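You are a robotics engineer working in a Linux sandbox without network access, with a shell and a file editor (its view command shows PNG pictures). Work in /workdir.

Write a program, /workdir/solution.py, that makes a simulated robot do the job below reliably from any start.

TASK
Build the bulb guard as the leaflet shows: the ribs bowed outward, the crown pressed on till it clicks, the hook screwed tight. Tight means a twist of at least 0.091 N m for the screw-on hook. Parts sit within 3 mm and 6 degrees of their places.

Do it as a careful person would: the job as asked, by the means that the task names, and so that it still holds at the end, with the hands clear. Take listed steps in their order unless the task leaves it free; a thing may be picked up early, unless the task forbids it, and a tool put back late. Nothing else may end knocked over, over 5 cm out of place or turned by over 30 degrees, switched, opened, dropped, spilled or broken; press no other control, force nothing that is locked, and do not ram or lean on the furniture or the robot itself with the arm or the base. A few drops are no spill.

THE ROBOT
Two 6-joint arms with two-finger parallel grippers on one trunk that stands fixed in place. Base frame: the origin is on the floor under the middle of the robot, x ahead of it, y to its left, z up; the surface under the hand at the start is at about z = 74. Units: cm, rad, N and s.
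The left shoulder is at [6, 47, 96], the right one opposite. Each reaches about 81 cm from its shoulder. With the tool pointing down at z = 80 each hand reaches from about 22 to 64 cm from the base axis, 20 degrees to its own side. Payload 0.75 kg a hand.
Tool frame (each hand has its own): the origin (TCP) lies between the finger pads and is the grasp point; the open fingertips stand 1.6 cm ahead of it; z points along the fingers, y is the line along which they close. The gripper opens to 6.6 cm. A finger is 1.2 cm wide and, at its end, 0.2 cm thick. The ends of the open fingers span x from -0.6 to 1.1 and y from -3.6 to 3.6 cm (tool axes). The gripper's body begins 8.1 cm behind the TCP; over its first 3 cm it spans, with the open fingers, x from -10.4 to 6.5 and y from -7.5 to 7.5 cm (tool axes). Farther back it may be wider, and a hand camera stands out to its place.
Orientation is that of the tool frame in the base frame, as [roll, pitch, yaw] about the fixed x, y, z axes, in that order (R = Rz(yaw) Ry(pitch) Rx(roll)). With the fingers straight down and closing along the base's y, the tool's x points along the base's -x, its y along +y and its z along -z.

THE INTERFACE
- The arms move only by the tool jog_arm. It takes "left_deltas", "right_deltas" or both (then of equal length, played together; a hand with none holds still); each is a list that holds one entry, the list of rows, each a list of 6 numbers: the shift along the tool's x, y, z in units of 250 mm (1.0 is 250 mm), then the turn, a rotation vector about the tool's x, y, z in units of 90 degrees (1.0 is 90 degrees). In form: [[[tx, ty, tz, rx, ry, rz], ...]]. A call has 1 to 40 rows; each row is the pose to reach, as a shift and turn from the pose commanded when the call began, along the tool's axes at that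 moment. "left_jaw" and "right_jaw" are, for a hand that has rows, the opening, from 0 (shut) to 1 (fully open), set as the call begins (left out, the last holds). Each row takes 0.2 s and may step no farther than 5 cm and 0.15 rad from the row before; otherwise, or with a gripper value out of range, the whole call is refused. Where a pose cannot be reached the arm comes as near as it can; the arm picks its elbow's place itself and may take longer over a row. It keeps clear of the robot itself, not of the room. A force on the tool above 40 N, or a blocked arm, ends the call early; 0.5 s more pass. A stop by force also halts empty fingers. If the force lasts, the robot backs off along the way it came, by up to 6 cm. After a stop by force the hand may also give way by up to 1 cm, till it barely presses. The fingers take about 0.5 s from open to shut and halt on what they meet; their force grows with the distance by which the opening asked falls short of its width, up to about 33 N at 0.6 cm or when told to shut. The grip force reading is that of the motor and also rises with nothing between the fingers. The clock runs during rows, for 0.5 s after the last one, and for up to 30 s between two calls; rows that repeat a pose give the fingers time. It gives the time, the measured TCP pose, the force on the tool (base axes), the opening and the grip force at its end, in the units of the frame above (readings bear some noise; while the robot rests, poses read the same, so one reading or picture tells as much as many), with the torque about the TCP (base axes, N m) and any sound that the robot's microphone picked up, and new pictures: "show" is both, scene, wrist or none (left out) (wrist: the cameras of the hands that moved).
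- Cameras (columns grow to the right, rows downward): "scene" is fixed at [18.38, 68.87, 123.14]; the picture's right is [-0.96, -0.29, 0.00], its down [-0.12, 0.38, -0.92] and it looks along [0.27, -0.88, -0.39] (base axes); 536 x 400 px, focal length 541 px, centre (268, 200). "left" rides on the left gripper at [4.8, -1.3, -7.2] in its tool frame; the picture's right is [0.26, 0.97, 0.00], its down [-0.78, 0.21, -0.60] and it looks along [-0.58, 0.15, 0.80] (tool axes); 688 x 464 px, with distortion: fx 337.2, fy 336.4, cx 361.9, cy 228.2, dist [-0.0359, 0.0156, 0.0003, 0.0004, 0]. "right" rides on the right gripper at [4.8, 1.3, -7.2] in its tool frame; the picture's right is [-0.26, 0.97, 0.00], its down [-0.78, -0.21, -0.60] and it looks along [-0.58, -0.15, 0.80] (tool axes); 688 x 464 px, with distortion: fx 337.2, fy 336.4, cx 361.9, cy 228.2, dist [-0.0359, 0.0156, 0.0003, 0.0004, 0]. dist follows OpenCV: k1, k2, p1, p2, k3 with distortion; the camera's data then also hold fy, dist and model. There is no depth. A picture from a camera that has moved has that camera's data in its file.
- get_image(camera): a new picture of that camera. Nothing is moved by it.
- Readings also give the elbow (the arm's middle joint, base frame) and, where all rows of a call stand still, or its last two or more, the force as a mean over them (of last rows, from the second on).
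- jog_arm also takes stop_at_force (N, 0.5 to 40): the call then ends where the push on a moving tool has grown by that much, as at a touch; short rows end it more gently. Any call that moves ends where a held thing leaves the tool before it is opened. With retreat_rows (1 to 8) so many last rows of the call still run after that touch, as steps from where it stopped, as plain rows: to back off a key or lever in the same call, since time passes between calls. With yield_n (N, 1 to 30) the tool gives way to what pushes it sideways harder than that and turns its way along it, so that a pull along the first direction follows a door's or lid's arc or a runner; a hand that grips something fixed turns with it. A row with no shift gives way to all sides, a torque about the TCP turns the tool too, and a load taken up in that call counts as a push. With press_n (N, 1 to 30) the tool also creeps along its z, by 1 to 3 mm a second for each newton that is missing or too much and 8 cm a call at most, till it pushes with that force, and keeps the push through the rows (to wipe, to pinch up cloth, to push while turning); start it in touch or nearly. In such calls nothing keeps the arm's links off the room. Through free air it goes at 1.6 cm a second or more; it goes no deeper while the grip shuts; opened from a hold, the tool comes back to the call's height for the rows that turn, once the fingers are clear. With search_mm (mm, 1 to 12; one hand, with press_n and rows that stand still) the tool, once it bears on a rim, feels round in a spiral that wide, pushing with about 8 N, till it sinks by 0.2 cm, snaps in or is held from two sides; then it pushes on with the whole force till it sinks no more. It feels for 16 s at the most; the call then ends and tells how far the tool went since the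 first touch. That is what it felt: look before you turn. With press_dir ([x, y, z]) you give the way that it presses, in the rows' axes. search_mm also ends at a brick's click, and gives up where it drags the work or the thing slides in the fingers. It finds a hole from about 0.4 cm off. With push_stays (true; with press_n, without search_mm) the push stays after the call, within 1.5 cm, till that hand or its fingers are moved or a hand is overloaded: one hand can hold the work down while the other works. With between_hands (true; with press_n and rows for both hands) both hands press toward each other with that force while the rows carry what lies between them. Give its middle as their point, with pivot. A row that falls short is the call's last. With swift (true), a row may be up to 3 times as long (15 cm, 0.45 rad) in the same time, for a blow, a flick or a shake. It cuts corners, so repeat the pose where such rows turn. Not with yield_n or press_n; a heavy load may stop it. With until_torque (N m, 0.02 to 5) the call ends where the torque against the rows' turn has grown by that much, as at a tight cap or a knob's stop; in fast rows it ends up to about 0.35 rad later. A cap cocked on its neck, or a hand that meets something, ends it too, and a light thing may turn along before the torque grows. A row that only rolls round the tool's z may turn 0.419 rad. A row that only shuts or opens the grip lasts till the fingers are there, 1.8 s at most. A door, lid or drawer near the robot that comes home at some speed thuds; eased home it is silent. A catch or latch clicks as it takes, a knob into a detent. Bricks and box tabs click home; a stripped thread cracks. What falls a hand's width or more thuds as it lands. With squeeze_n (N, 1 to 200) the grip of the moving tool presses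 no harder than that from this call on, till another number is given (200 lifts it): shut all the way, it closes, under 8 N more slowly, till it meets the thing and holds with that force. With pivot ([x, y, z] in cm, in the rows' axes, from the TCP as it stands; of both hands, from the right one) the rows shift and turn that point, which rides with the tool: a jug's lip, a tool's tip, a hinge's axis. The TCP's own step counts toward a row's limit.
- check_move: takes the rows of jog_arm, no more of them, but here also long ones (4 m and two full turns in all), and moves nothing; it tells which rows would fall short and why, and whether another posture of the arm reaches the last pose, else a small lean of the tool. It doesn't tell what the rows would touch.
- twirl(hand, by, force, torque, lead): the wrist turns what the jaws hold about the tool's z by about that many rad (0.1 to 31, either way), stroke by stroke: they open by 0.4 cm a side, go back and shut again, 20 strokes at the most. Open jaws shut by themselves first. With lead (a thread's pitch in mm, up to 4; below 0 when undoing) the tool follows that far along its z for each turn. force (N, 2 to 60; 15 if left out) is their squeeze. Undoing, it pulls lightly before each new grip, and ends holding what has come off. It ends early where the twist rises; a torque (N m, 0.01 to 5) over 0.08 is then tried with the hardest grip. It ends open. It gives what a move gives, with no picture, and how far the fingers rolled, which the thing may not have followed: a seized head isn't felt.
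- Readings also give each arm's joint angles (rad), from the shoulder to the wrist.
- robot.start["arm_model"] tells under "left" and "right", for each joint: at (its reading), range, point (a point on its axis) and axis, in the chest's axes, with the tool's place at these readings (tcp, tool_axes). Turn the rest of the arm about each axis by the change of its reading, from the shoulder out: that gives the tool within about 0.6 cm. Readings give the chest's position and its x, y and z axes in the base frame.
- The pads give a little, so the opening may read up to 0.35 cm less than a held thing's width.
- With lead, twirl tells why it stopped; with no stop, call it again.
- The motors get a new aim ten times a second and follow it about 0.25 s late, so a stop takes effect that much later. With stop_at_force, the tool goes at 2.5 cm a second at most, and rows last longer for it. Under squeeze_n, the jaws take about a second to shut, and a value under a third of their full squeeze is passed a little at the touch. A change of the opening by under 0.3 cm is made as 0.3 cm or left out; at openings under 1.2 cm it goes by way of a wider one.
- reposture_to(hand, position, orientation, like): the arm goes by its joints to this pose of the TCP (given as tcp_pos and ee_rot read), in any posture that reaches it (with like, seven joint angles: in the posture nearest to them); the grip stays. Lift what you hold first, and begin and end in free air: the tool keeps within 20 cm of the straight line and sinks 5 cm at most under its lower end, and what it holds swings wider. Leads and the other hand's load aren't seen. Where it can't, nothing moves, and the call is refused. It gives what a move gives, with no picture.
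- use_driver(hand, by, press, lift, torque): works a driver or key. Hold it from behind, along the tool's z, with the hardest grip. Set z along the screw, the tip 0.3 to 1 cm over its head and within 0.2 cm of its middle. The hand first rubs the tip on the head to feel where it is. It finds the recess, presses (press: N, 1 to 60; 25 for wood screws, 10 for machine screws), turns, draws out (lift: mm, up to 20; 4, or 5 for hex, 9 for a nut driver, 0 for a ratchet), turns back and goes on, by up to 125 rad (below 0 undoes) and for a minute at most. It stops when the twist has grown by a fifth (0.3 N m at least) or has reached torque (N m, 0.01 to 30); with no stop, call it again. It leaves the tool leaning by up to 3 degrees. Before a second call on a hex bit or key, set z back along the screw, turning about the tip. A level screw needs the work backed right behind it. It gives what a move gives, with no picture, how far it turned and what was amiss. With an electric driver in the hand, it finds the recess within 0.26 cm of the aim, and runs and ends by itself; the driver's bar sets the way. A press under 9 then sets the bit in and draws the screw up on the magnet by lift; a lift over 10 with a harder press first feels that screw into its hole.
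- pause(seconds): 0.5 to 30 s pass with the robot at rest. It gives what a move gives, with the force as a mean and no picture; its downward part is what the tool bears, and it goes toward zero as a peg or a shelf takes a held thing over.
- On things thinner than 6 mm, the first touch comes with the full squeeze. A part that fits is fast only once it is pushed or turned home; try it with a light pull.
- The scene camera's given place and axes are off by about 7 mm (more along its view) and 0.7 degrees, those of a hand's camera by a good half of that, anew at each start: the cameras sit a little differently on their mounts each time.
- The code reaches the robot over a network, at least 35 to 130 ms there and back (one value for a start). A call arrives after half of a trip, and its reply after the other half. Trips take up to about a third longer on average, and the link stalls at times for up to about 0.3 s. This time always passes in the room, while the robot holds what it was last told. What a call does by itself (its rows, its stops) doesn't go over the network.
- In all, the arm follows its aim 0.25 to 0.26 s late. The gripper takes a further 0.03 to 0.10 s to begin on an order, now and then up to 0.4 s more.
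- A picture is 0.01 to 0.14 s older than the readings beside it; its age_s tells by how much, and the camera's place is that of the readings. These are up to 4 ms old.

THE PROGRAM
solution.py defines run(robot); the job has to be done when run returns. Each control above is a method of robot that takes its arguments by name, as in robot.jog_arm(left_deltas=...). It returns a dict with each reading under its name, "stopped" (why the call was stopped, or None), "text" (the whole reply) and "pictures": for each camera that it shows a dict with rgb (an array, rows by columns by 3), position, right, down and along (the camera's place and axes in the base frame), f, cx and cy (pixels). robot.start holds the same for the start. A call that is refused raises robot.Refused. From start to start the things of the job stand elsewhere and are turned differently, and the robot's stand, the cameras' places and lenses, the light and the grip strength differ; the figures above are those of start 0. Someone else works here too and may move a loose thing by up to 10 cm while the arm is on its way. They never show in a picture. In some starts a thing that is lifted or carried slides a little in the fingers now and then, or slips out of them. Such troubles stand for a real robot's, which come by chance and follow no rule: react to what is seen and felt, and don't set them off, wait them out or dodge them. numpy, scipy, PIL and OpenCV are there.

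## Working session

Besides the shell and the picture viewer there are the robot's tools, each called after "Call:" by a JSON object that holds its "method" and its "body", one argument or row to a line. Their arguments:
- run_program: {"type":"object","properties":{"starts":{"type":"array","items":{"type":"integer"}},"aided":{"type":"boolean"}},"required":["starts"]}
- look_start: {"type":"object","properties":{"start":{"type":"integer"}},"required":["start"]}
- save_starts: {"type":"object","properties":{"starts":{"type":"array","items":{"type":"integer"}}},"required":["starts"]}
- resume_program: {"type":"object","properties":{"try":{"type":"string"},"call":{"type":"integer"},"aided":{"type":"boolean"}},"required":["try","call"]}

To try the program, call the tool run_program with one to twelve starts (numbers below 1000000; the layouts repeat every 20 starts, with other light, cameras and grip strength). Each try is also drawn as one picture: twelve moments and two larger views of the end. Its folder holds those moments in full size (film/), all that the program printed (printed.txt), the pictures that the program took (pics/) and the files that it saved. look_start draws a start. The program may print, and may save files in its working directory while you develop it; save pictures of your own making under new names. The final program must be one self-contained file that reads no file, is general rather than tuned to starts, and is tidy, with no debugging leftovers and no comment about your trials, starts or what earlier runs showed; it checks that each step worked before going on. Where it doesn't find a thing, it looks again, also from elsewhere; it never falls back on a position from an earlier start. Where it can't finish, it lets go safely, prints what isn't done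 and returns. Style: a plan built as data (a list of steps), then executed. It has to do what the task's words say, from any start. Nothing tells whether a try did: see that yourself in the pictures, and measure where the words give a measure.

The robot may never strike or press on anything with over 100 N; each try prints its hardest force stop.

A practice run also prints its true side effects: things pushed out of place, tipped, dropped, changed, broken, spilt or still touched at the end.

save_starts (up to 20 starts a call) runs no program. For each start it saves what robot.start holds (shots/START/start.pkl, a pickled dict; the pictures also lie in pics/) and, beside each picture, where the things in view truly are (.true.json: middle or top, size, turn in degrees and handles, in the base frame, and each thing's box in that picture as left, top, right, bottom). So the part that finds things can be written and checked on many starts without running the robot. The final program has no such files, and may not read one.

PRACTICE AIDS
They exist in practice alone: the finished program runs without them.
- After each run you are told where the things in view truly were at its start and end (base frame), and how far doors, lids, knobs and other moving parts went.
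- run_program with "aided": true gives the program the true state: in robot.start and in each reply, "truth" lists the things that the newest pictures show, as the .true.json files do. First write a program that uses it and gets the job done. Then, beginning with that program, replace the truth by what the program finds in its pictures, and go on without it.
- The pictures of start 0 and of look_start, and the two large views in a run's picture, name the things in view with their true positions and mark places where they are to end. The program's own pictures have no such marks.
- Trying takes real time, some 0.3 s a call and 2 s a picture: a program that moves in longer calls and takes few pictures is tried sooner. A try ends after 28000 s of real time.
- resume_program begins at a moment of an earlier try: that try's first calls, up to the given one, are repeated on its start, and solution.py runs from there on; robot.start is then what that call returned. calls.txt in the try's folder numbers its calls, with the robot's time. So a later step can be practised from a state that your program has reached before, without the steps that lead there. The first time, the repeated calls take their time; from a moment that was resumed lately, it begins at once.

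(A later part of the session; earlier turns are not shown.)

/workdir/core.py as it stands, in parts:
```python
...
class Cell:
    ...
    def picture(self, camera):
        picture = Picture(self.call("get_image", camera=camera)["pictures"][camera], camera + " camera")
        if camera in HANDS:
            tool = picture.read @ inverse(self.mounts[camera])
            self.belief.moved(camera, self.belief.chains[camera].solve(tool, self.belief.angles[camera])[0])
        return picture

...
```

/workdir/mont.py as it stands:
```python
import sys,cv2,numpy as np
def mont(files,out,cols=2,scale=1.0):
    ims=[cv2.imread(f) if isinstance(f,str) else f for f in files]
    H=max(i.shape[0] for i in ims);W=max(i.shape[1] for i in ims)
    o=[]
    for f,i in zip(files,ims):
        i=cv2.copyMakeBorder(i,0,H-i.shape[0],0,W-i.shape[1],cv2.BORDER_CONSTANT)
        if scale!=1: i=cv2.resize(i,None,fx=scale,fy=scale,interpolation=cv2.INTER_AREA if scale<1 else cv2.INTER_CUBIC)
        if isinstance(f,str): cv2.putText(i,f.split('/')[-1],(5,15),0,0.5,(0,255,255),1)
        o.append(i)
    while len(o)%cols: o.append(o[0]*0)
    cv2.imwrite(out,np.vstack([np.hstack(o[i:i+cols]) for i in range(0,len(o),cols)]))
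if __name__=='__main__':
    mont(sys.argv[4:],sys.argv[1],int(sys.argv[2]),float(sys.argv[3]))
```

Call:
{"method": "run_program", "body": {
  "starts": [30,23,24,26,27,28,29,32,34,35,37,39]
}}

```text
start 30: the program crashed; ended at 669 s after 398 calls; force stops 0; side effects: guard hook is still touched; picture: runs/045_start30/film.png
truly, at the start (base frame, cm): guard collar middle [49.7, 1.3, 76.9], turned -90.0 degrees; holder bush middle [42.2, 14.3, 77.3], turned -90.0 degrees; curved guard rib middle [45.4, 21.8, 82.9], turned 0.0 degrees; curved guard rib middle [45.4, 28.0, 82.9], turned 0.0 degrees; curved guard rib middle [45.5, 34.2, 82.9], turned 0.0 degrees; curved guard rib middle [44.3, -19.2, 82.9], turned 0.0 degrees; curved guard rib middle [44.3, -25.4, 82.9], turned 0.0 degrees; curved guard rib middle [44.3, -31.6, 82.9], turned 0.0 degrees; guard hoop middle [57.2, 20.3, 76.8], turned -90.0 degrees; guard crown middle [58.1, -15.7, 77.7], turned -90.0 degrees; screw-on hook middle [42.6, -11.2, 78.9], turned -90.0 degrees; bulb guard jig board middle [49.7, 1.3, 75.6], turned -90.0 degrees
truly, at the end (base frame, cm): guard collar middle [39.0, 0.0, 76.9], turned -92.0 degrees; holder bush middle [39.1, -0.1, 77.7], turned 88.0 degrees; curved guard rib middle [42.9, 2.0, 83.2], turned 27.0 degrees; curved guard rib middle [39.4, 4.3, 83.2], turned 86.0 degrees; curved guard rib middle [35.3, 2.3, 83.2], turned 148.0 degrees; curved guard rib middle [42.7, -2.4, 83.2], turned -32.0 degrees; curved guard rib middle [38.8, -4.4, 83.2], turned -92.0 degrees; curved guard rib middle [35.2, -2.1, 83.2], turned -153.0 degrees; guard hoop middle [39.0, 0.0, 83.8], turned -90.0 degrees; guard crown middle [39.0, 0.0,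 90.8], turned -66.0 degrees; screw-on hook middle [49.4, -10.1, 81.2], turned -60.0 degrees; bulb guard jig board middle [49.7, 1.3, 75.6], turned -90.0 degrees; bulb guard leaflet middle [80.0, -0.3, 87.3], turned -100.0 degrees
M0@13 M1@62 M2@93 M3@123 M4@159 M5@209 trace rib 4 True 0.97 [ 0.04 -0.17 -0.02 -0.82 -0.03 -0.09]
M6@244 M7@282 M8@325 M9@354    call 382 jog_arm None {'heard': 'snap'}
M10@387 Traceback (most recent call last):
  File "<frozen runpy>", line 203, in _run_module_as_main
  File "<frozen runpy>", line 88, in _run_code
  File "solution.py", line 8, in run
    ok=carry_out(w,*step); w.mark(str(k))
  File "/workdir/core.py", line 1590, in carry_out
    action(builder, *arguments)
    ~~~~~~^^^^^^^^^^^^^^^^^^^^^
  File "/workdir/core.py", line 1498, in start_hook
    seat = inverse(belief.where("collar")) @ goal @ shift(z=1.5) @ about("z", (q @ arm.chain.roll + 2.6) / DEG)
                                                                               ~~^~~~~~~~~~~~~~~~
ValueError: matmul: Input operand 0 does not have enough dimensions (has 0, gufunc core with signature (n?,k),(k,m?)->(n?,m?) requires 1)

start 23: the program ran to its end; ended at 1249 s after 692 calls; force stops 0; side effects: none; picture: runs/045_start23/film.png
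truly, at the start (base frame, cm): guard collar middle [44.8, 10.8, 76.9], turned -91.0 degrees; holder bush middle [37.6, 23.9, 77.3], turned -91.0 degrees; curved guard rib middle [40.9, 31.4, 82.9], turned -1.0 degrees; curved guard rib middle [41.0, 37.6, 82.9], turned -1.0 degrees; curved guard rib middle [41.2, 43.8, 82.9], turned -1.0 degrees; curved guard rib middle [39.2, -9.6, 82.9], turned -1.0 degrees; curved guard rib middle [39.1, -15.8, 82.9], turned -1.0 degrees; curved guard rib middle [38.9, -22.0, 82.9], turned -1.0 degrees; guard hoop middle [52.7, 29.7, 76.8], turned -91.0 degrees; guard crown middle [53.0, -6.4, 77.7], turned -91.0 degrees; screw-on hook middle [37.6, -1.6, 78.9], turned -91.0 degrees; bulb guard jig board middle [44.8, 10.8, 75.6], turned -91.0 degrees; bulb guard leaflet middle [77.2, 1.8, 87.3], turned -79.0 degrees
truly, at the end (base frame, cm): guard collar middle [35.1, -1.1, 76.9], turned -91.0 degrees; holder bush middle [35.1, -1.1, 77.7], turned 85.0 degrees; curved guard rib middle [38.9, 1.0, 83.2], turned 29.0 degrees; curved guard rib middle [35.2, 3.2, 83.2], turned 90.0 degrees; curved guard rib middle [31.4, 1.1, 83.2], turned 148.0 degrees; curved guard rib middle [38.9, -3.4, 83.2], turned -29.0 degrees; curved guard rib middle [35.0, -5.5, 83.2], turned -93.0 degrees; curved guard rib middle [31.3, -3.2, 83.2], turned -152.0 degrees; guard hoop middle [35.1, -1.1, 83.8], turned -157.0 degrees; guard crown middle [35.1, -1.1, 90.8], turned -62.0 degrees; screw-on hook middle [35.1, -1.2, 94.3], turned -90.0 degrees; bulb guard jig board middle [44.8, 10.8, 75.6], turned -91.0 degrees
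M0@13 M1@53 M2@81 trace rib 1 True 0.94 [-0.05  0.15 -0.06  0.67  0.41 -0.18]
M3@236 M4@275 M5@307 M6@390 M7@429 M8@496 M9@526    call 552 jog_arm None {'heard': 'snap'}
M10@557 pull 0 0.42 3.07 3.07
M11@607    call 679 jog_arm stopped in row 8 (left hand): the torque grew by the amount asked; c=m {}
strokes 10 2.34
M12@685 M13@692

start 24: the program ran to its end; ended at 867 s after 441 calls; force stops 0; side effects: guard hook is still touched; picture: runs/045_start24/film.png
truly, at the start (base frame, cm): guard collar middle [45.5, 3.5, 76.9], turned -89.0 degrees; holder bush middle [37.8, 16.4, 77.3], turned -89.0 degrees; curved guard rib middle [40.8, 23.9, 82.9], turned 1.0 degrees; curved guard rib middle [40.7, 30.1, 82.9], turned 1.0 degrees; curved guard rib middle [40.6, 36.3, 82.9], turned 1.0 degrees; curved guard rib middle [40.6, -17.1, 82.9], turned 1.0 degrees; curved guard rib middle [40.7, -23.3, 82.9], turned 1.0 degrees; curved guard rib middle [40.9, -29.5, 82.9], turned 1.0 degrees; guard hoop middle [52.6, 22.7, 76.8], turned -89.0 degrees; guard crown middle [54.3, -13.3, 77.7], turned -89.0 degrees; screw-on hook middle [38.8, -9.2, 78.9], turned -89.0 degrees; bulb guard jig board middle [45.5, 3.5, 75.6], turned -89.0 degrees; bulb guard leaflet middle [74.7, 9.2, 87.3], turned -90.0 degrees
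truly, at the end (base frame, cm): guard collar middle [34.4, 0.3, 76.9], turned -29.0 degrees; holder bush middle [34.5, 0.3, 77.7], turned 61.0 degrees; curved guard rib middle [38.2, 2.5, 83.2], turned 32.0 degrees; curved guard rib middle [34.3, 4.6, 83.2], turned 92.0 degrees; curved guard rib middle [30.6, 2.3, 83.2], turned 152.0 degrees; curved guard rib middle [38.3, -1.8, 83.2], turned -28.0 degrees; curved guard rib middle [34.6, -4.1, 83.2], turned -89.0 degrees; curved guard rib middle [30.7, -2.0, 83.2], turned -149.0 degrees; guard hoop middle [34.5, 0.3, 83.8], turned -153.0 degrees; guard crown middle [34.4, 0.3, 90.8], turned -59.0 degrees; screw-on hook middle [34.7, 0.1, 97.3], turned 27.0 degrees; bulb guard jig board middle [45.5, 3.5, 75.6], turned -89.0 degrees; bulb guard leaflet middle [74.7, 9.2, 87.3], turned -90.0 degrees
M0@13 M1@59 M2@91 M3@139 M4@177 M5@208 M6@258 M7@309 M8@345 M9@374    call 400 jog_arm None {'heard': 'snap'}
M10@405 trace hook True 0.77 [ -0.24  -0.01   0.67  -2.7   15.1  -19.81]
trace hook True 0.79 [-0.1  -0.04  0.25 -1.25  7.62 20.24]
trace hook True 0.76 [ 0.06 -0.   -0.03 -0.03 -9.86 -0.02]
trace hook True 0.7 [0. 0. 0. 0. 0. 0.]
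start the hook on the crown's stud: the right arm cannot reach [35.  0. 94.]
start the hook on the crown's stud: no hand has a grip on the hook
start the hook on the crown's stud: no hand has a grip on the hook
start the hook on the crown's stud: no hand has a grip on the hook
M11@441 FAILED start the hook on the crown's stud

start 26: the program ran to its end; ended at 1187 s after 591 calls; force stops 0; side effects: none; picture: runs/045_start26/film.png
truly, at the start (base frame, cm): guard collar middle [43.1, 6.9, 76.9], turned -89.0 degrees; holder bush middle [35.3, 19.8, 77.3], turned -89.0 degrees; curved guard rib middle [38.4, 27.3, 82.9], turned 1.0 degrees; curved guard rib middle [38.3, 33.5, 82.9], turned 1.0 degrees; curved guard rib middle [38.1, 39.7, 82.9], turned 1.0 degrees; curved guard rib middle [38.3, -13.7, 82.9], turned 1.0 degrees; curved guard rib middle [38.4, -19.9, 82.9], turned 1.0 degrees; curved guard rib middle [38.5, -26.1, 82.9], turned 1.0 degrees; guard hoop middle [50.2, 26.1, 76.8], turned -89.0 degrees; guard crown middle [52.0, -9.9, 77.7], turned -89.0 degrees; screw-on hook middle [36.4, -5.8, 78.9], turned -89.0 degrees; bulb guard jig board middle [43.1, 6.9, 75.6], turned -89.0 degrees; bulb guard leaflet middle [76.6, 0.5, 87.3], turned -76.0 degrees
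truly, at the end (base frame, cm): guard collar middle [36.4, 1.3, 76.9], turned -152.0 degrees; holder bush middle [36.4, 1.2, 77.7], turned 60.0 degrees; curved guard rib middle [40.1, 3.2, 83.2], turned 28.0 degrees; curved guard rib middle [36.5, 5.6, 83.2], turned 89.0 degrees; curved guard rib middle [32.9, 3.7, 83.2], turned 149.0 degrees; curved guard rib middle [40.2, -0.9, 83.2], turned -31.0 degrees; curved guard rib middle [36.4, -3.0, 83.2], turned -93.0 degrees; curved guard rib middle [32.7, -0.8, 83.2], turned -150.0 degrees; guard hoop middle [36.6, 1.4, 83.8], turned 143.0 degrees; guard crown middle [36.4, 1.3, 90.8], turned -61.0 degrees; screw-on hook middle [36.5, 1.3, 94.3], turned 25.0 degrees; bulb guard jig board middle [43.1, 6.9, 75.6], turned -89.0 degrees
M0@13 M1@62 M2@93 M3@136 M4@177 M5@215 M6@258 M7@296 M8@380 M9@413    call 438 jog_arm None {'heard': 'snap'}
M10@442 trace hook True 0.83 [-0.03 -0.    0.06 -0.72  0.35  0.65]
pull 1 0.52 3.14 3.13
M11@494    call 579 jog_arm stopped in row 9 (right hand): the torque grew by the amount asked; c=m {}
strokes 10 2.34
M12@584 M13@591

start 27: the program ran to its end; ended at 1200 s after 596 calls; force stops 0; side effects: guard hook is still touched; picture: runs/045_start27/film.png
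truly, at the start (base frame, cm): guard collar middle [43.9, 13.9, 76.9], turned -92.0 degrees; holder bush middle [36.9, 27.2, 77.3], turned -92.0 degrees; curved guard rib middle [40.4, 34.5, 82.9], turned -2.0 degrees; curved guard rib middle [40.6, 40.7, 82.9], turned -2.0 degrees; curved guard rib middle [40.9, 46.9, 82.9], turned -2.0 degrees; curved guard rib middle [37.8, -6.4, 82.9], turned -2.0 degrees; curved guard rib middle [37.5, -12.6, 82.9], turned -2.0 degrees; curved guard rib middle [37.3, -18.8, 82.9], turned -2.0 degrees; guard hoop middle [52.1, 32.6, 76.8], turned -92.0 degrees; guard crown middle [51.7, -3.4, 77.7], turned -92.0 degrees; screw-on hook middle [36.4, 1.6, 78.9], turned -92.0 degrees; bulb guard jig board middle [43.9, 13.9, 75.6], turned -92.0 degrees
truly, at the end (base frame, cm): guard collar middle [34.1, -1.5, 77.5], turned -26.0 degrees; holder bush middle [34.1, -1.4, 78.3], turned -147.0 degrees; curved guard rib middle [37.4, 1.9, 83.5], turned 34.0 degrees; curved guard rib middle [33.5, 3.7, 83.0], turned 93.0 degrees; curved guard rib middle [30.1, 1.6, 83.2], turned 154.0 degrees; curved guard rib middle [37.5, -2.2, 84.2], turned -26.0 degrees; curved guard rib middle [33.8, -4.5, 84.4], turned -87.0 degrees; curved guard rib middle [30.0, -2.7, 83.9], turned -149.0 degrees; guard hoop middle [33.5, -0.1, 84.2], turned -150.0 degrees; guard crown middle [33.4, 0.6, 91.2], turned -87.0 degrees; screw-on hook middle [33.6, 0.3, 95.6], turned -91.0 degrees; bulb guard jig board middle [43.9, 13.9, 75.6], turned -92.0 degrees; bulb guard leaflet middle [77.1, 11.8, 87.3], turned -88.0 degrees
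M0@13 M1@55 M2@83 M3@154 M4@195 M5@278 M6@312 M7@352 M8@433 M9@466    call 497 jog_arm None {'heard': 'snap'}
M10@502 trace hook True 0.7 [0. 0. 0. 0. 0. 0.]
trace hook True 0.7 [0. 0. 0. 0. 0. 0.]
start the hook on the crown's stud: the right hand did not get the crown's rim
start the hook on the crown's stud: the right hand did not get the crown's rim
trace hook True 0.7 [0. 0. 0. 0. 0. 0.]
start the hook on the crown's stud: the right hand did not get the crown's rim
start the hook on the crown's stud: the right hand did not get the crown's rim
M11@596 FAILED start the hook on the crown's stud

start 28: the program ran to its end; ended at 1341 s after 662 calls; force stops 0; side effects: none; picture: runs/045_start28/film.png
truly, at the start (base frame, cm): guard collar middle [44.7, -2.0, 76.9], turned -92.0 degrees; holder bush middle [37.6, 11.2, 77.3], turned -92.0 degrees; curved guard rib middle [41.0, 18.6, 82.9], turned -2.0 degrees; curved guard rib middle [41.2, 24.8, 82.9], turned -2.0 degrees; curved guard rib middle [41.4, 31.0, 82.9], turned -2.0 degrees; curved guard rib middle [38.8, -22.3, 82.9], turned -2.0 degrees; curved guard rib middle [38.6, -28.5, 82.9], turned -2.0 degrees; curved guard rib middle [38.4, -34.7, 82.9], turned -2.0 degrees; guard hoop middle [52.7, 16.8, 76.8], turned -92.0 degrees; guard crown middle [52.7, -19.3, 77.7], turned -92.0 degrees; screw-on hook middle [37.3, -14.4, 78.9], turned -92.0 degrees; bulb guard jig board middle [44.7, -2.0, 75.6], turned -92.0 degrees; bulb guard leaflet middle [74.3, -14.9, 87.3], turned -89.0 degrees
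truly, at the end (base frame, cm): guard collar middle [34.2, -1.1, 76.9], turned -47.0 degrees; holder bush middle [34.1, -1.1, 77.7], turned -108.0 degrees; curved guard rib middle [38.4, -0.1, 83.2], turned 15.0 degrees; curved guard rib middle [35.2, 3.1, 83.2], turned 76.0 degrees; curved guard rib middle [31.6, 2.1, 83.2], turned 133.0 degrees; curved guard rib middle [37.1, -4.4, 83.2], turned -50.0 degrees; curved guard rib middle [33.0, -5.3, 83.2], turned -107.0 degrees; curved guard rib middle [30.1, -2.1, 83.2], turned -165.0 degrees; guard hoop middle [34.5, -1.2, 83.8], turned -171.0 degrees; guard crown middle [34.2, -1.1, 90.8], turned -107.0 degrees; screw-on hook middle [34.2, -1.2, 94.3], turned -156.0 degrees; bulb guard jig board middle [44.7, -2.0, 75.6], turned -92.0 degrees
M0@13 M1@35 M2@79 M3@116 M4@151 M5@190 M6@220 M7@378 M8@412 M9@443    call 470 jog_arm None {'heard': 'snap'}
M10@475 trace hook True 0.7 [0. 0. 0. 0. 0. 0.]
trace hook True 0.78 [-0.07  0.02  0.06 -0.55 -2.05  8.31]
pull 1 0.75 3.13 3.13
M11@549    call 637 jog_arm stopped in row 2 (right hand): the torque grew by the amount asked; c=m {}
   call 647 jog_arm stopped in row 10 (right hand): the torque grew by the amount asked; c=m {}
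strokes 11 2.36
M12@654 M13@662

start 29: the program ran to its end; ended at 1184 s after 643 calls; force stops 0; side effects: none; picture: runs/045_start29/film.png
truly, at the start (base frame, cm): guard collar middle [42.9, -6.4, 76.9], turned -89.0 degrees; holder bush middle [35.3, 6.5, 77.3], turned -89.0 degrees; curved guard rib middle [38.5, 14.0, 82.9], turned 1.0 degrees; curved guard rib middle [38.4, 20.2, 82.9], turned 1.0 degrees; curved guard rib middle [38.4, 26.4, 82.9], turned 1.0 degrees; curved guard rib middle [37.8, -27.0, 82.9], turned 1.0 degrees; curved guard rib middle [37.9, -33.2, 82.9], turned 1.0 degrees; curved guard rib middle [37.9, -39.4, 82.9], turned 1.0 degrees; guard hoop middle [50.3, 12.6, 76.8], turned -89.0 degrees; guard crown middle [51.6, -23.4, 77.7], turned -89.0 degrees; screw-on hook middle [36.1, -19.1, 78.9], turned -89.0 degrees; bulb guard jig board middle [42.9, -6.4, 75.6], turned -89.0 degrees; bulb guard leaflet middle [73.8, 0.1, 87.3], turned -90.0 degrees
truly, at the end (base frame, cm): guard collar middle [33.7, -0.3, 76.9], turned -96.0 degrees; holder bush middle [33.7, -0.3, 77.7], turned -96.0 degrees; curved guard rib middle [37.7, 1.5, 83.2], turned 22.0 degrees; curved guard rib middle [34.2, 4.1, 83.2], turned 85.0 degrees; curved guard rib middle [30.2, 2.3, 83.2], turned 143.0 degrees; curved guard rib middle [37.2, -2.9, 83.2], turned -38.0 degrees; curved guard rib middle [33.2, -4.6, 83.2], turned -97.0 degrees; curved guard rib middle [29.8, -2.1, 83.2], turned -155.0 degrees; guard hoop middle [33.7, -0.3, 83.8], turned -153.0 degrees; guard crown middle [33.7, -0.3, 90.8], turned -94.0 degrees; screw-on hook middle [33.7, -0.3, 94.3], turned -160.0 degrees; bulb guard jig board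 middle [42.9, -6.4, 75.6], turned -89.0 degrees
M0@13 M1@35 M2@62 M3@116 M4@190 M5@240 M6@288 trace rib 5 True 0.97 [ 0.1  -0.17 -0.4  -0.79 -0.41  0.28]
M7@401 M8@437 M9@470    call 499 jog_arm None {'heard': 'snap'}
M10@504 pull 1 0.68 3.06 3.06
M11@559    call 630 jog_arm stopped in row 10 (right hand): the torque grew by the amount asked; c=m {}
strokes 10 2.34
M12@636 M13@643

start 32: the program ran to its end; ended at 1551 s after 658 calls; force stops 0; side effects: guard hook is still touched; picture: runs/045_start32/film.png
truly, at the start (base frame, cm): guard collar middle [47.6, 8.6, 76.9], turned -90.0 degrees; holder bush middle [40.2, 21.6, 77.3], turned -90.0 degrees; curved guard rib middle [43.4, 29.1, 82.9], turned 0.0 degrees; curved guard rib middle [43.4, 35.3, 82.9], turned 0.0 degrees; curved guard rib middle [43.5, 41.5, 82.9], turned 0.0 degrees; curved guard rib middle [42.2, -11.9, 82.9], turned 0.0 degrees; curved guard rib middle [42.1, -18.1, 82.9], turned 0.0 degrees; curved guard rib middle [42.1, -24.3, 82.9], turned 0.0 degrees; guard hoop middle [55.2, 27.5, 76.8], turned -90.0 degrees; guard crown middle [56.0, -8.5, 77.7], turned -90.0 degrees; screw-on hook middle [40.5, -3.9, 78.9], turned -90.0 degrees; bulb guard jig board middle [47.6, 8.6, 75.6], turned -90.0 degrees
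truly, at the end (base frame, cm): guard collar middle [37.1, 1.5, 76.9], turned -144.0 degrees; holder bush middle [37.2, 1.4, 77.7], turned -114.0 degrees; curved guard rib middle [40.8, 3.9, 83.2], turned 35.0 degrees; curved guard rib middle [36.6, 5.8, 83.2], turned 98.0 degrees; curved guard rib middle [33.1, 3.3, 83.2], turned 156.0 degrees; curved guard rib middle [41.1, -0.2, 83.2], turned -23.0 degrees; curved guard rib middle [37.6, -2.8, 83.2], turned -82.0 degrees; curved guard rib middle [33.6, -1.1, 83.2], turned -144.0 degrees; guard hoop middle [37.1, 1.5, 83.8], turned -147.0 degrees; guard crown middle [37.1, 1.5, 90.8], turned -53.0 degrees; screw-on hook middle [35.6, 1.0, 96.7], turned 58.0 degrees; bulb guard jig board middle [47.6, 8.6, 75.6], turned -90.0 degrees; bulb guard leaflet middle [80.2, 4.6, 87.3], turned -102.0 degrees
M0@13 trace collar True 0.93 [-0.01  0.03 -0.19  0.1   0.49  0.77]
M1@60 M2@136 trace rib 1 True 0.86 [ 0.    0.13 -0.01  0.64  0.04 -0.12]
M3@178 M4@222 M5@271 M6@349 M7@382 M8@436 M9@472    call 501 jog_arm None {'heard': 'snap'}
M10@506 trace hook True 0.7 [0. 0. 0. 0. 0. 0.]
trace hook True 0.7 [0. 0. 0. 0. 0. 0.]
pull 0 0.82 2.99 3.81
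trace hook True 1.0 [  0.08  -0.01  -0.73   1.14  -7.57 -19.98]
trace hook True 0.7 [0. 0. 0. 0. 0. 0.]
trace hook True 0.7 [0. 0. 0. 0. 0. 0.]
trace hook True 0.7 [0. 0. 0. 0. 0. 0.]
trace hook True 0.7 [0. 0. 0. 0. 0. 0.]
pull 1 0.59 2.26 2.87
trace hook True 0.7 [0. 0. 0. 0. 0. 0.]
trace hook True 0.7 [0. 0. 0. 0. 0. 0.]
trace hook True 0.7 [0. 0. 0. 0. 0. 0.]
trace hook True 0.7 [0. 0. 0. 0. 0. 0.]
trace hook True 0.7 [0. 0. 0. 0. 0. 0.]
pull None 0.59 2.26 2.88
trace hook True 0.7 [0. 0. 0. 0. 0. 0.]
trace hook True 0.7 [0. 0. 0. 0. 0. 0.]
trace hook True 0.7 [0. 0. 0. 0. 0. 0.]
trace hook True 0.7 [0. 0. 0. 0. 0. 0.]
trace hook True 0.7 [0. 0. 0. 0. 0. 0.]
pull None 0.83 2.0 2.83
start the hook on the crown's stud: the hook's thread did not bite
trace hook True 0.7 [0. 0. 0. 0. 0. 0.]
start the hook on the crown's stud: the hook has shifted in the fingers
trace hook True 0.7 [0. 0. 0. 0. 0. 0.]
start the hook on the crown's stud: the hook has shifted in the fingers
trace hook True 0.7 [0. 0. 0. 0. 0. 0.]
start the hook on the crown's stud: the hook has shifted in the fingers
M11@658 FAILED start the hook on the crown's stud

start 34: the program ran to its end; ended at 1102 s after 572 calls; force stops 0; side effects: none; picture: runs/045_start34/film.png
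truly, at the start (base frame, cm): guard collar middle [49.5, 1.5, 76.9], turned -88.0 degrees; holder bush middle [41.5, 14.2, 77.3], turned -88.0 degrees; curved guard rib middle [44.4, 21.8, 82.9], turned 2.0 degrees; curved guard rib middle [44.2, 28.0, 82.9], turned 2.0 degrees; curved guard rib middle [44.0, 34.2, 82.9], turned 2.0 degrees; curved guard rib middle [45.0, -19.2, 82.9], turned 2.0 degrees; curved guard rib middle [45.3, -25.4, 82.9], turned 2.0 degrees; curved guard rib middle [45.5, -31.6, 82.9], turned 2.0 degrees; guard hoop middle [56.3, 20.7, 76.8], turned -88.0 degrees; guard crown middle [58.7, -15.2, 77.7], turned -88.0 degrees; screw-on hook middle [43.0, -11.3, 78.9], turned -88.0 degrees; bulb guard jig board middle [49.5, 1.5, 75.6], turned -88.0 degrees
truly, at the end (base frame, cm): guard collar middle [39.8, 0.0, 76.9], turned -85.0 degrees; holder bush middle [39.7, 0.0, 77.7], turned 94.0 degrees; curved guard rib middle [43.5, 2.8, 83.1], turned 35.0 degrees; curved guard rib middle [39.2, 4.2, 83.2], turned 95.0 degrees; curved guard rib middle [35.8, 1.8, 83.2], turned 156.0 degrees; curved guard rib middle [43.7, -1.8, 83.2], turned -22.0 degrees; curved guard rib middle [40.1, -4.1, 83.3], turned -86.0 degrees; curved guard rib middle [36.4, -2.3, 83.2], turned -145.0 degrees; guard hoop middle [39.9, 0.3, 83.8], turned -138.0 degrees; guard crown middle [39.5, -0.3, 90.8], turned -89.0 degrees; screw-on hook middle [39.5, -0.3, 94.3], turned 10.0 degrees
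M0@13 M1@57 M2@88 M3@116 M4@146 M5@201 M6@240 M7@278 M8@313 M9@338    call 349 jog_arm stopped in row 9 (right hand): the held thing left the tool; c=m {'heard': 'thud'}
press the crown on till it clicks: the right arm was stopped: stopped in row 9 (right hand): the held thing left the tool; the commanded pose is now the measured one
press the crown on till it clicks: the crown did not click
   call 410 jog_arm None {'heard': 'snap'}
M10@415 pull 1 0.59 3.09 3.1
M11@475    call 558 jog_arm stopped in row 19 (right hand): the torque grew by the amount asked; c=m {}
strokes 10 2.34
M12@564    call 568 jog_arm None {'heard': 'pop'}
M13@572

start 35: the program ran to its end; ended at 1103 s after 578 calls; force stops 0; side effects: none; picture: runs/045_start35/film.png
truly, at the start (base frame, cm): guard collar middle [44.6, -9.0, 76.9], turned -89.0 degrees; holder bush middle [36.7, 3.8, 77.3], turned -89.0 degrees; curved guard rib middle [39.8, 11.3, 82.9], turned 1.0 degrees; curved guard rib middle [39.6, 17.5, 82.9], turned 1.0 degrees; curved guard rib middle [39.4, 23.7, 82.9], turned 1.0 degrees; curved guard rib middle [39.8, -29.7, 82.9], turned 1.0 degrees; curved guard rib middle [39.9, -35.9, 82.9], turned 1.0 degrees; curved guard rib middle [40.1, -42.1, 82.9], turned 1.0 degrees; guard hoop middle [51.6, 10.1, 76.8], turned -89.0 degrees; guard crown middle [53.5, -25.8, 77.7], turned -89.0 degrees; screw-on hook middle [37.9, -21.8, 78.9], turned -89.0 degrees; bulb guard jig board middle [44.6, -9.0, 75.6], turned -89.0 degrees
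truly, at the end (base frame, cm): guard collar middle [33.5, -1.7, 76.9], turned -95.0 degrees; holder bush middle [33.4, -1.7, 77.7], turned -4.0 degrees; curved guard rib middle [37.4, 0.0, 83.2], turned 24.0 degrees; curved guard rib middle [33.8, 2.6, 83.2], turned 87.0 degrees; curved guard rib middle [30.2, 1.0, 83.2], turned 145.0 degrees; curved guard rib middle [37.0, -4.3, 83.2], turned -37.0 degrees; curved guard rib middle [33.3, -5.9, 83.2], turned -96.0 degrees; curved guard rib middle [29.8, -3.4, 83.3], turned -155.0 degrees; guard hoop middle [33.8, -1.6, 83.8], turned -99.0 degrees; guard crown middle [33.5, -1.7, 90.8], turned -96.0 degrees; screw-on hook middle [33.4, -1.7, 94.3], turned -166.0 degrees; bulb guard jig board middle [44.6, -9.0, 75.6], turned -89.0 degrees
M0@13 M1@34 M2@73 M3@104 M4@161 M5@193 M6@281 M7@321 M8@363 M9@398    call 427 jog_arm None {'heard': 'snap'}
M10@432 pull 1 0.75 3.04 3.06
M11@483    call 564 jog_arm stopped in row 10 (right hand): the torque grew by the amount asked; c=m {}
strokes 10 2.36
M12@571 M13@578

start 37: the program ran to its end; ended at 793 s after 435 calls; force stops 0; side effects: guard rib6 is still touched; picture: runs/045_start37/film.png
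truly, at the start (base frame, cm): guard collar middle [48.6, -5.7, 76.9], turned -88.0 degrees; holder bush middle [40.7, 7.1, 77.3], turned -88.0 degrees; curved guard rib middle [43.7, 14.7, 82.9], turned 2.0 degrees; curved guard rib middle [43.5, 20.9, 82.9], turned 2.0 degrees; curved guard rib middle [43.3, 27.1, 82.9], turned 2.0 degrees; curved guard rib middle [44.0, -26.3, 82.9], turned 2.0 degrees; curved guard rib middle [44.2, -32.5, 82.9], turned 2.0 degrees; curved guard rib middle [44.4, -38.7, 82.9], turned 2.0 degrees; guard hoop middle [55.5, 13.6, 76.8], turned -88.0 degrees; guard crown middle [57.7, -22.4, 77.7], turned -88.0 degrees; screw-on hook middle [42.0, -18.5, 78.9], turned -88.0 degrees; bulb guard jig board middle [48.6, -5.7, 75.6], turned -88.0 degrees
truly, at the end (base frame, cm): guard collar middle [37.1, 0.6, 76.9], turned -149.0 degrees; holder bush middle [37.2, 0.7, 77.7], turned -149.0 degrees; curved guard rib middle [41.1, 3.0, 83.1], turned 31.0 degrees; curved guard rib middle [37.0, 5.3, 83.1], turned 91.0 degrees; curved guard rib middle [33.1, 2.9, 83.1], turned 151.0 degrees; curved guard rib middle [41.2, -1.6, 83.1], turned -29.0 degrees; curved guard rib middle [37.2, -4.0, 83.1], turned -89.0 degrees; curved guard rib middle [33.2, -1.8, 85.6], turned -149.0 degrees; guard hoop middle [55.5, 13.6, 76.8], turned -88.0 degrees; guard crown middle [57.7, -22.4, 77.7], turned -88.0 degrees; screw-on hook middle [42.0, -18.5, 78.9], turned -88.0 degrees; bulb guard jig board middle [48.6, -5.7, 75.6], turned -88.0 degrees
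M0@13 M1@33 M2@56 M3@87 M4@117 M5@165 M6@198 M7@256 stand rib 6 in its slot, bowed outward: rib 6 is not in its slot
stand rib 6 in its slot, bowed outward: rib 6 is not in its slot
stand rib 6 in its slot, bowed outward: rib 6 is not in its slot
stand rib 6 in its slot, bowed outward: the left arm cannot reach [ 46. -39.  92.]
M8@435 FAILED stand rib 6 in its slot, bowed outward

start 39: the program ran to its end; ended at 1428 s after 784 calls; force stops 0; side effects: none; picture: runs/045_start39/film.png
truly, at the start (base frame, cm): guard collar middle [42.4, -2.9, 76.9], turned -91.0 degrees; holder bush middle [35.1, 10.3, 77.3], turned -91.0 degrees; curved guard rib middle [38.5, 17.7, 82.9], turned -1.0 degrees; curved guard rib middle [38.6, 23.9, 82.9], turned -1.0 degrees; curved guard rib middle [38.7, 30.1, 82.9], turned -1.0 degrees; curved guard rib middle [36.7, -23.3, 82.9], turned -1.0 degrees; curved guard rib middle [36.6, -29.5, 82.9], turned -1.0 degrees; curved guard rib middle [36.5, -35.7, 82.9], turned -1.0 degrees; guard hoop middle [50.2, 16.0, 76.8], turned -91.0 degrees; guard crown middle [50.6, -20.0, 77.7], turned -91.0 degrees; screw-on hook middle [35.2, -15.3, 78.9], turned -91.0 degrees; bulb guard jig board middle [42.4, -2.9, 75.6], turned -91.0 degrees
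truly, at the end (base frame, cm): guard collar middle [33.8, 1.1, 76.9], turned -101.0 degrees; holder bush middle [33.8, 1.1, 77.7], turned -103.0 degrees; curved guard rib middle [38.0, 2.5, 83.2], turned 18.0 degrees; curved guard rib middle [34.6, 5.4, 83.2], turned 80.0 degrees; curved guard rib middle [30.5, 3.9, 83.2], turned 141.0 degrees; curved guard rib middle [37.1, -1.8, 83.2], turned -41.0 degrees; curved guard rib middle [32.9, -3.2, 83.2], turned -102.0 degrees; curved guard rib middle [29.7, -0.3, 83.2], turned -160.0 degrees; guard hoop middle [33.8, 1.1, 83.8], turned -167.0 degrees; guard crown middle [33.8, 1.1, 90.8], turned -100.0 degrees; screw-on hook middle [33.8, 1.1, 94.3], turned -158.0 degrees; bulb guard jig board middle [42.4, -2.9, 75.6], turned -91.0 degrees
M0@13 M1@42 M2@92 M3@183 M4@291 M5@475 M6@527 M7@560 M8@589 M9@617    call 645 jog_arm None {'heard': 'snap'}
M10@650 trace hook True 0.72 [ 0.06 -0.01  0.24  0.81  2.01  2.16]
pull 0 0.54 3.29 3.29
M11@698    call 771 jog_arm stopped in row 14 (right hand): the torque grew by the amount asked; c=m {}
strokes 10 2.5
M12@777 M13@784
```

```bash
cd /workdir; for d in runs/045_*; do echo $d $(stat -c %y $d/mark_0.pkl | cut -c12-19) $(stat -c %y $d/looks.txt | cut -c12-19); done
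```

```text
runs/045_start23 22:17:55 22:47:13
runs/045_start24 22:18:17 22:43:22
runs/045_start26 22:19:03 22:50:02
runs/045_start27 22:18:54 22:49:40
runs/045_start28 22:19:19 22:51:06
runs/045_start29 22:17:24 22:47:35
runs/045_start30 22:19:18 22:33:26
runs/045_start32 22:17:21 23:02:24
runs/045_start34 22:18:15 22:48:23
runs/045_start35 22:17:19 22:46:18
runs/045_start37 22:18:56 22:38:44
runs/045_start39 22:17:21 22:51:34
```

```bash
cd /workdir; for d in runs/045_*; do echo -n "$d "; grep '^sink' $d/debug.txt | awk '{k=$2 ($2=="rib"?$3:""); c[k]++} END{for(k in c) printf "%s:%d ",k,c[k]; print ""}' | tr ' ' '\n' | sort | tr '\n' ' '; echo; done; grep '^sink' runs/045_start39/debug.txt | sed 's/  */ /g' | grep 'rib 3' | head -30 | cut -c6-; grep '^sink' runs/045_start37/debug.txt | sed 's/  */ /g'| grep 'rib 6' | cut -c6-
```

```text
runs/045_start23  bush:1 rib1:21 rib2:2 rib3:1 rib4:8 rib5:3 rib6:7 
runs/045_start24  bush:1 rib1:4 rib2:3 rib3:1 rib4:5 rib5:4 rib6:3 
runs/045_start26  bush:1 rib1:3 rib2:3 rib3:2 rib4:3 rib5:2 rib6:10 
runs/045_start27  bush:1 rib1:7 rib2:3 rib3:8 rib4:1 rib5:4 rib6:8 
runs/045_start28  bush:3 rib1:1 rib2:1 rib3:2 rib4:1 rib5:21 rib6:1 
runs/045_start29  bush:1 rib1:6 rib2:8 rib3:5 rib4:4 rib5:15 rib6:2 
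runs/045_start30  bush:1 rib1:1 rib2:2 rib3:4 rib4:1 rib5:3 rib6:4 
runs/045_start32  bush:8 rib1:3 rib2:3 rib3:3 rib4:7 rib5:1 rib6:4 
runs/045_start34  bush:1 rib1:1 rib2:1 rib3:5 rib4:2 rib5:2 rib6:1 
runs/045_start35  bush:2 rib1:1 rib2:6 rib3:1 rib4:9 rib5:2 rib6:3 
runs/045_start37  bush:1 rib1:1 rib2:1 rib3:4 rib4:1 rib5:6 rib6:15 
runs/045_start39  bush:4 rib1:10 rib2:12 rib3:21 rib4:4 rib5:1 rib6:1 
rib 3 left 0 aim [0 0] landed [-0.06 0.07 0.25] seen [ 0.01 -0.03 0.33] tilt [-0.49 -0.95 -0.56] call 321
rib 3 left 1 aim [ 0. -0.01] landed [-0.09 0.01 1.32] seen [-0.04 0.05 1.41] tilt [-0.34 -0.66 0.02] call 327
rib 3 left 2 aim [ 0.05 -0.06] landed [ 0.01 -0.01 1. ] seen [ 0.01 -0.04 1.06] tilt [-0.43 -0.89 0.04] call 334
rib 3 left 3 aim [0.07 0. ] landed [-0.01 0.17 1.4 ] seen [-0.07 0.1 1.48] tilt [ 0.02 -0.13 -0.25] call 340
rib 3 left 4 aim [ 0.01 -0.09] landed [-0.28 0.08 1.37] seen [-0.03 -0. 1.36] tilt [ 0.26 0.32 -1.17] call 346
rib 3 left 5 aim [ 0.19 -0.14] landed [-0.21 0.08 1.44] seen [-0.09 0.16 1.48] tilt [0.04 0.2 0.15] call 351
rib 3 left 6 aim [-0.02 0.06] landed [-0.25 0.13 1.44] seen [-0.02 0.18 1.46] tilt [ 0.1 -0.14 0.11] call 369
rib 3 left 7 aim [0 0] landed [-0.34 0.12 0.45] seen [-0. -0.02 0.47] tilt [-0.55 -0.98 -2.18] call 377
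rib 3 left 8 aim [ 0.22 -0.04] landed [0.24 0.01 1.39] seen [0.19 0.13 1.48] tilt [-0.42 -0.72 0.08] call 383
rib 3 left 9 aim [ 0.03 -0.02] landed [ 0.07 -0.03 1.45] seen [0.27 0.07 1.47] tilt [-0. -0.12 0.2 ] call 387
rib 3 left 10 aim [ 0.08 -0.1 ] landed [-0. -0.05 1.45] seen [ 0.2 -0.02 1.47] tilt [-0.04 -0.11 -0.07] call 391
rib 3 left 11 aim [0.08 0.04] landed [0.08 0.03 1.44] seen [0.28 0.09 1.46] tilt [-0.26 -0.4 -0.35] call 397
rib 3 left 12 aim [-0.07 -0.04] landed [-0.24 0.12 1.43] seen [-0.01 0.18 1.45] tilt [-0.17 -0.14 0.06] call 415
rib 3 left 13 aim [ 0.14 -0.08] landed [-0.19 0.04 1.41] seen [0.03 0.08 1.42] tilt [0.15 0.04 0.93] call 421
rib 3 left 14 aim [ 0.09 -0. ] landed [-0.08 0.09 1.42] seen [0.09 0.12 1.45] tilt [-0.15 -0.2 0.88] call 427
rib 3 left 15 aim [ 0.14 -0.18] landed [ 0.18 -0.19 1.43] seen [ 0.4 -0.15 1.45] tilt [-0.09 -0.44 0.44] call 433
rib 3 left 16 aim [0.16 0.01] landed [0.02 0.14 1.45] seen [0.21 0.14 1.45] tilt [ 0.02 -0.15 0.5 ] call 437
rib 3 left 17 aim [ 0. -0.07] landed [-0.12 -0.01 1.44] seen [0.06 0.02 1.45] tilt [ 0.02 -0.21 0.46] call 441
rib 3 left 18 aim [ 0.08 -0.07] landed [-0.08 0.03 1.43] seen [0.14 0.1 1.43] tilt [ 0.15 -0.23 0.36] call 456
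rib 3 left 19 aim [0.05 0.07] landed [0.11 0.13 1.41] seen [0.35 0.16 1.43] tilt [-0.03 -0.5 0.04] call 462
rib 3 left 20 aim [0 0] landed [-0.12 0.04 0.04] seen [-0.03 -0.03 0.03] tilt [-0.66 -1.54 0.03] call 471
rib 6 right 0 aim [0. 0.] landed [-0.02 0.02 1.29] seen [ 0.01 -0.02 1.29] tilt [0.28 0.32 0.15] call 281
rib 6 right 1 aim [-0.01 0.01] landed [-0.2 -0.14 1.4 ] seen [-0.3 -0.23 1.4 ] tilt [-0.2 0.64 -0.47] call 287
rib 6 right 2 aim [0 0] landed [-0.01 -0.02 0. ] seen [0.04 0.03 0. ] tilt [ 0.32 -0.53 0.45] call 294
rib 6 right 0 aim [0. 0.] landed [-0.21 -0.1 1.43] seen [-0.23 -0.18 1.43] tilt [-0.12 0.35 -0.51] call 323
rib 6 right 1 aim [0.05 0.05] landed [-0.12 -0.04 1.36] seen [-0.03 -0.01 1.33] tilt [-0.18 -0.06 0.39] call 326
rib 6 right 2 aim [0.11 0.02] landed [-0.09 -0.19 1.43] seen [-0.03 -0.19 1.38] tilt [-0.38 0.41 0.59] call 332
rib 6 right 3 aim [0.17 0.14] landed [-0.19 -0.12 1.43] seen [-0.16 -0.14 1.38] tilt [-0.29 1.13 0.13] call 338
rib 6 right 4 aim [0.15 0.15] landed [-0.04 0.06 1.33] seen [-0.02 0.05 1.25] tilt [-0.14 0.09 0.4 ] call 344
rib 6 right 5 aim [0 0] landed [-0.17 -0.06 -0.02] seen [-0.01 0.06 -0.03] tilt [ 0.47 -0.21 0.34] call 352
rib 6 right 0 aim [0. 0.] landed [-0.27 -0.11 1.39] seen [-0.25 -0.18 1.37] tilt [ 0.21 0.24 -0.43] call 384
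rib 6 right 1 aim [0.08 0.06] landed [-0.1 0.02 1.4 ] seen [-0.16 -0.02 1.41] tilt [ 0.23 0.24 -0.11] call 390
rib 6 right 2 aim [0.13 0. ] landed [-0.11 -0.12 1.38] seen [-0.05 -0.04 1.35] tilt [-0.04 0.14 0.65] call 393
rib 6 right 3 aim [0.19 0.1 ] landed [-0.02 -0.01 1.34] seen [-0.03 -0.01 1.31] tilt [-0.1 -0.11 0.15] call 398
rib 6 right 4 aim [0.13 0.08] landed [-0.12 -0.1 1.21] seen [-0.04 -0.02 1.18] tilt [0.21 0.24 0.73] call 404
rib 6 right 5 aim [0 0] landed [-0.1 -0.11 0.01] seen [-0.04 -0. -0. ] tilt [ 0.31 -0.52 0.67] call 414
```

```bash
cd /workdir; awk '$1>=294 && $1<=305' runs/045_start37/looks.txt | sed 's/board[^ ]* //'; echo; awk '$1>=338 && $1<=415' runs/045_start34/looks.txt | sed 's/board[^ ]* //;s/holders[^ ]* //' ; python3 mont.py my/a.png 2 0.55 runs/045_start37/o0297_r.jpg runs/045_start37/o0301_r.jpg $(ls runs/045_start34/o034[6-9]*.jpg runs/045_start34/o035*.jpg | head -4)
```

```text
294 ('right',) rib2:97/37 rib3:70/104 rib5:88/127 rib6:94/82 collar:58/114 bush:100/94 right:99/133
297 ('right',) rib3:70/71 rib5:86/70 rib6:26/70 collar:54/65 bush:100/71 hook:95/22 right:98/160
302 ('right',) rib3:84/68 rib5:98/66 rib6:79/43 collar:64/78 bush:91/68 hook:97/34 right:99/164
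304 ('right',) rib3:57/51 rib5:97/107 rib6:64/64 collar:59/73 bush:99/84 hook:97/32 right:89/166

341 ('right',) crown:100/140 right:99/179
343 ('right',) crown:99/158 right:99/182
345 ('right',) crown:95/173 right:99/182
348 ('right',) crown:98/184 hook:77/26 right:96/137
353 ('right',) rib1:100/24 rib2:93/15 rib3:95/21 rib4:97/35 rib5:95/40 collar:79/53 hoop:84/69 bush:89/53 hook:91/55 right:99/198
355 ('right',) crown:100/116 right:99/183
359 ('right',) crown:96/155 right:100/179
362 ('right',) crown:95/170 right:100/181
365 ('right',) crown:98/182 right:97/133
367 ('right',) rib5:100/7 crown:98/171 hoop:100/15 right:99/134
371 ('right', 'left') rib5:96/73 crown:96/246 hoop:94/196 right:99/134 rib1:98/43 rib2:93/72 rib3:98/47 rib4:100/5 rib6:96/75 collar:80/10 bush:86/7 hook:95/20 left:99/189
377 ('right', 'left') rib5:97/66 crown:95/250 hoop:94/209 right:98/133 rib1:100/29 rib2:88/72 rib3:100/41 rib6:97/71 collar:83/12 bush:78/9 hook:100/20 left:99/190
394 ('right',) rib5:0/2 crown:72/181 hoop:100/18 right:96/135
398 ('right', 'left') rib5:26/53 crown:72/243 hoop:70/246 right:96/136 rib1:27/33 rib2:92/85 rib3:98/40 rib6:44/86 collar:46/13 bush:40/10 hook:100/19 left:99/189
404 ('right', 'left') rib5:70/61 crown:75/245 hoop:64/240 right:98/136 rib1:94/35 rib2:91/78 rib3:98/40 rib6:71/68 bush:100/2 hook:90/20 left:97/188 collar:38/8
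414 ('right',) rib3:0/5 crown:99/144 hoop:100/11 right:100/181[ WARN:0@0.021] global loadsave.cpp:275 findDecoder imread_('runs/045_start37/o0301_r.jpg'): can't open/read file: check file path/integrity
Traceback (most recent call last):
  File "/workdir/mont.py", line 14, in <module>
    mont(sys.argv[4:],sys.argv[1],int(sys.argv[2]),float(sys.argv[3]))
    ~~~~^^^^^^^^^^^^^^^^^^^^^^^^^^^^^^^^^^^^^^^^^^^^^^^^^^^^^^^^^^^^^^
  File "/workdir/mont.py", line 4, in mont
    H=max(i.shape[0] for i in ims);W=max(i.shape[1] for i in ims)
  File "/workdir/mont.py", line 4, in <genexpr>
    H=max(i.shape[0] for i in ims);W=max(i.shape[1] for i in ims)
          ^^^^^^^
AttributeError: 'NoneType' object has no attribute 'shape'
```

View /workdir/my/a.png

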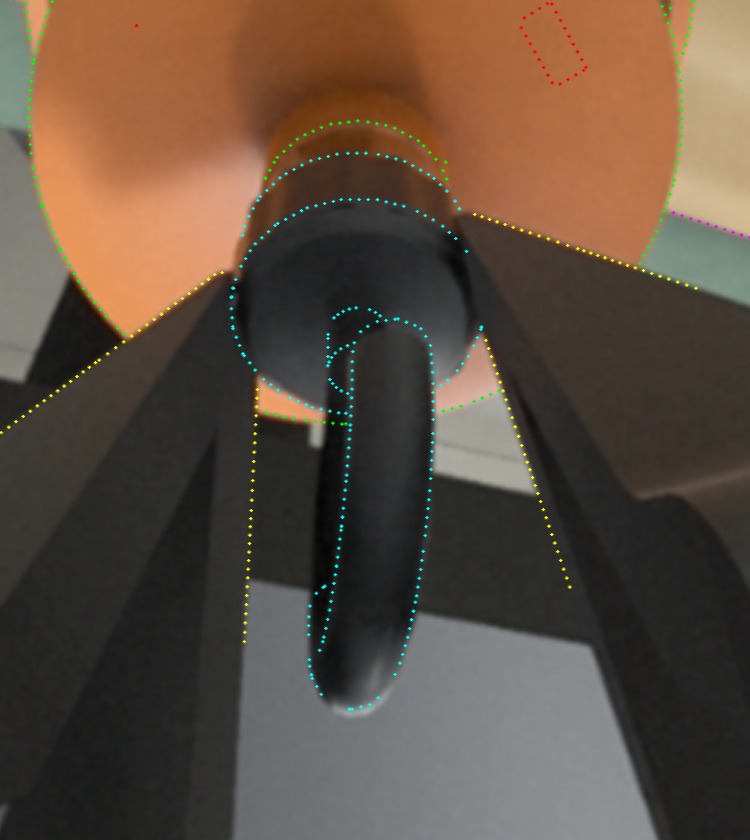

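```bash
cd /workdir; python3 mont.py my/a.png 3 0.45 runs/045_start37/o0297_r.jpg runs/045_start37/o0302_r.jpg runs/045_start34/o0{348_r,353_r,355_r,377_l,398_l,404_l,414_r}.jpg; sed -n '375,415p;562,572p' runs/045_start34/calls.txt | tr '\n' ';' | sed 's/jog_arm/j/g;s/get_image/img/g'
```

```text
375 639.7 s j;376 639.7 s img;377 639.8 s img;378 642.4 s j;379 644.0 s j;380 646.0 s j;381 648.5 s j;382 649.3 s reposture_to;383 651.9 s j;384 652.6 s reposture_to;385 655.2 s j;386 656.0 s reposture_to;387 658.5 s j;388 659.3 s reposture_to;389 660.5 s j;390 661.9 s j;391 663.5 s j;392 664.8 s j;393 666.0 s j;394 666.0 s img;395 668.5 s j;396 669.5 s j;397 669.5 s img;398 669.6 s img;399 675.9 s j;400 676.8 s j;401 678.1 s j;402 679.0 s j;403 679.1 s img;404 679.2 s img;405 688.7 s j;406 689.9 s j;407 691.5 s j;408 694.0 s j;409 694.8 s reposture_to;410 697.4 s j;411 698.1 s reposture_to;412 699.5 s j;413 701.1 s j;414 701.1 s img;415 702.6 s pause;562 1074.3 s j;563 1076.3 s j;564 1077.3 s pause;565 1078.5 s j;566 1080.5 s j;567 1087.6 s j;568 1088.8 s j;569 1091.2 s j;570 1100.0 s j;571 1101.0 s j;572 1102.1 s pause;
```

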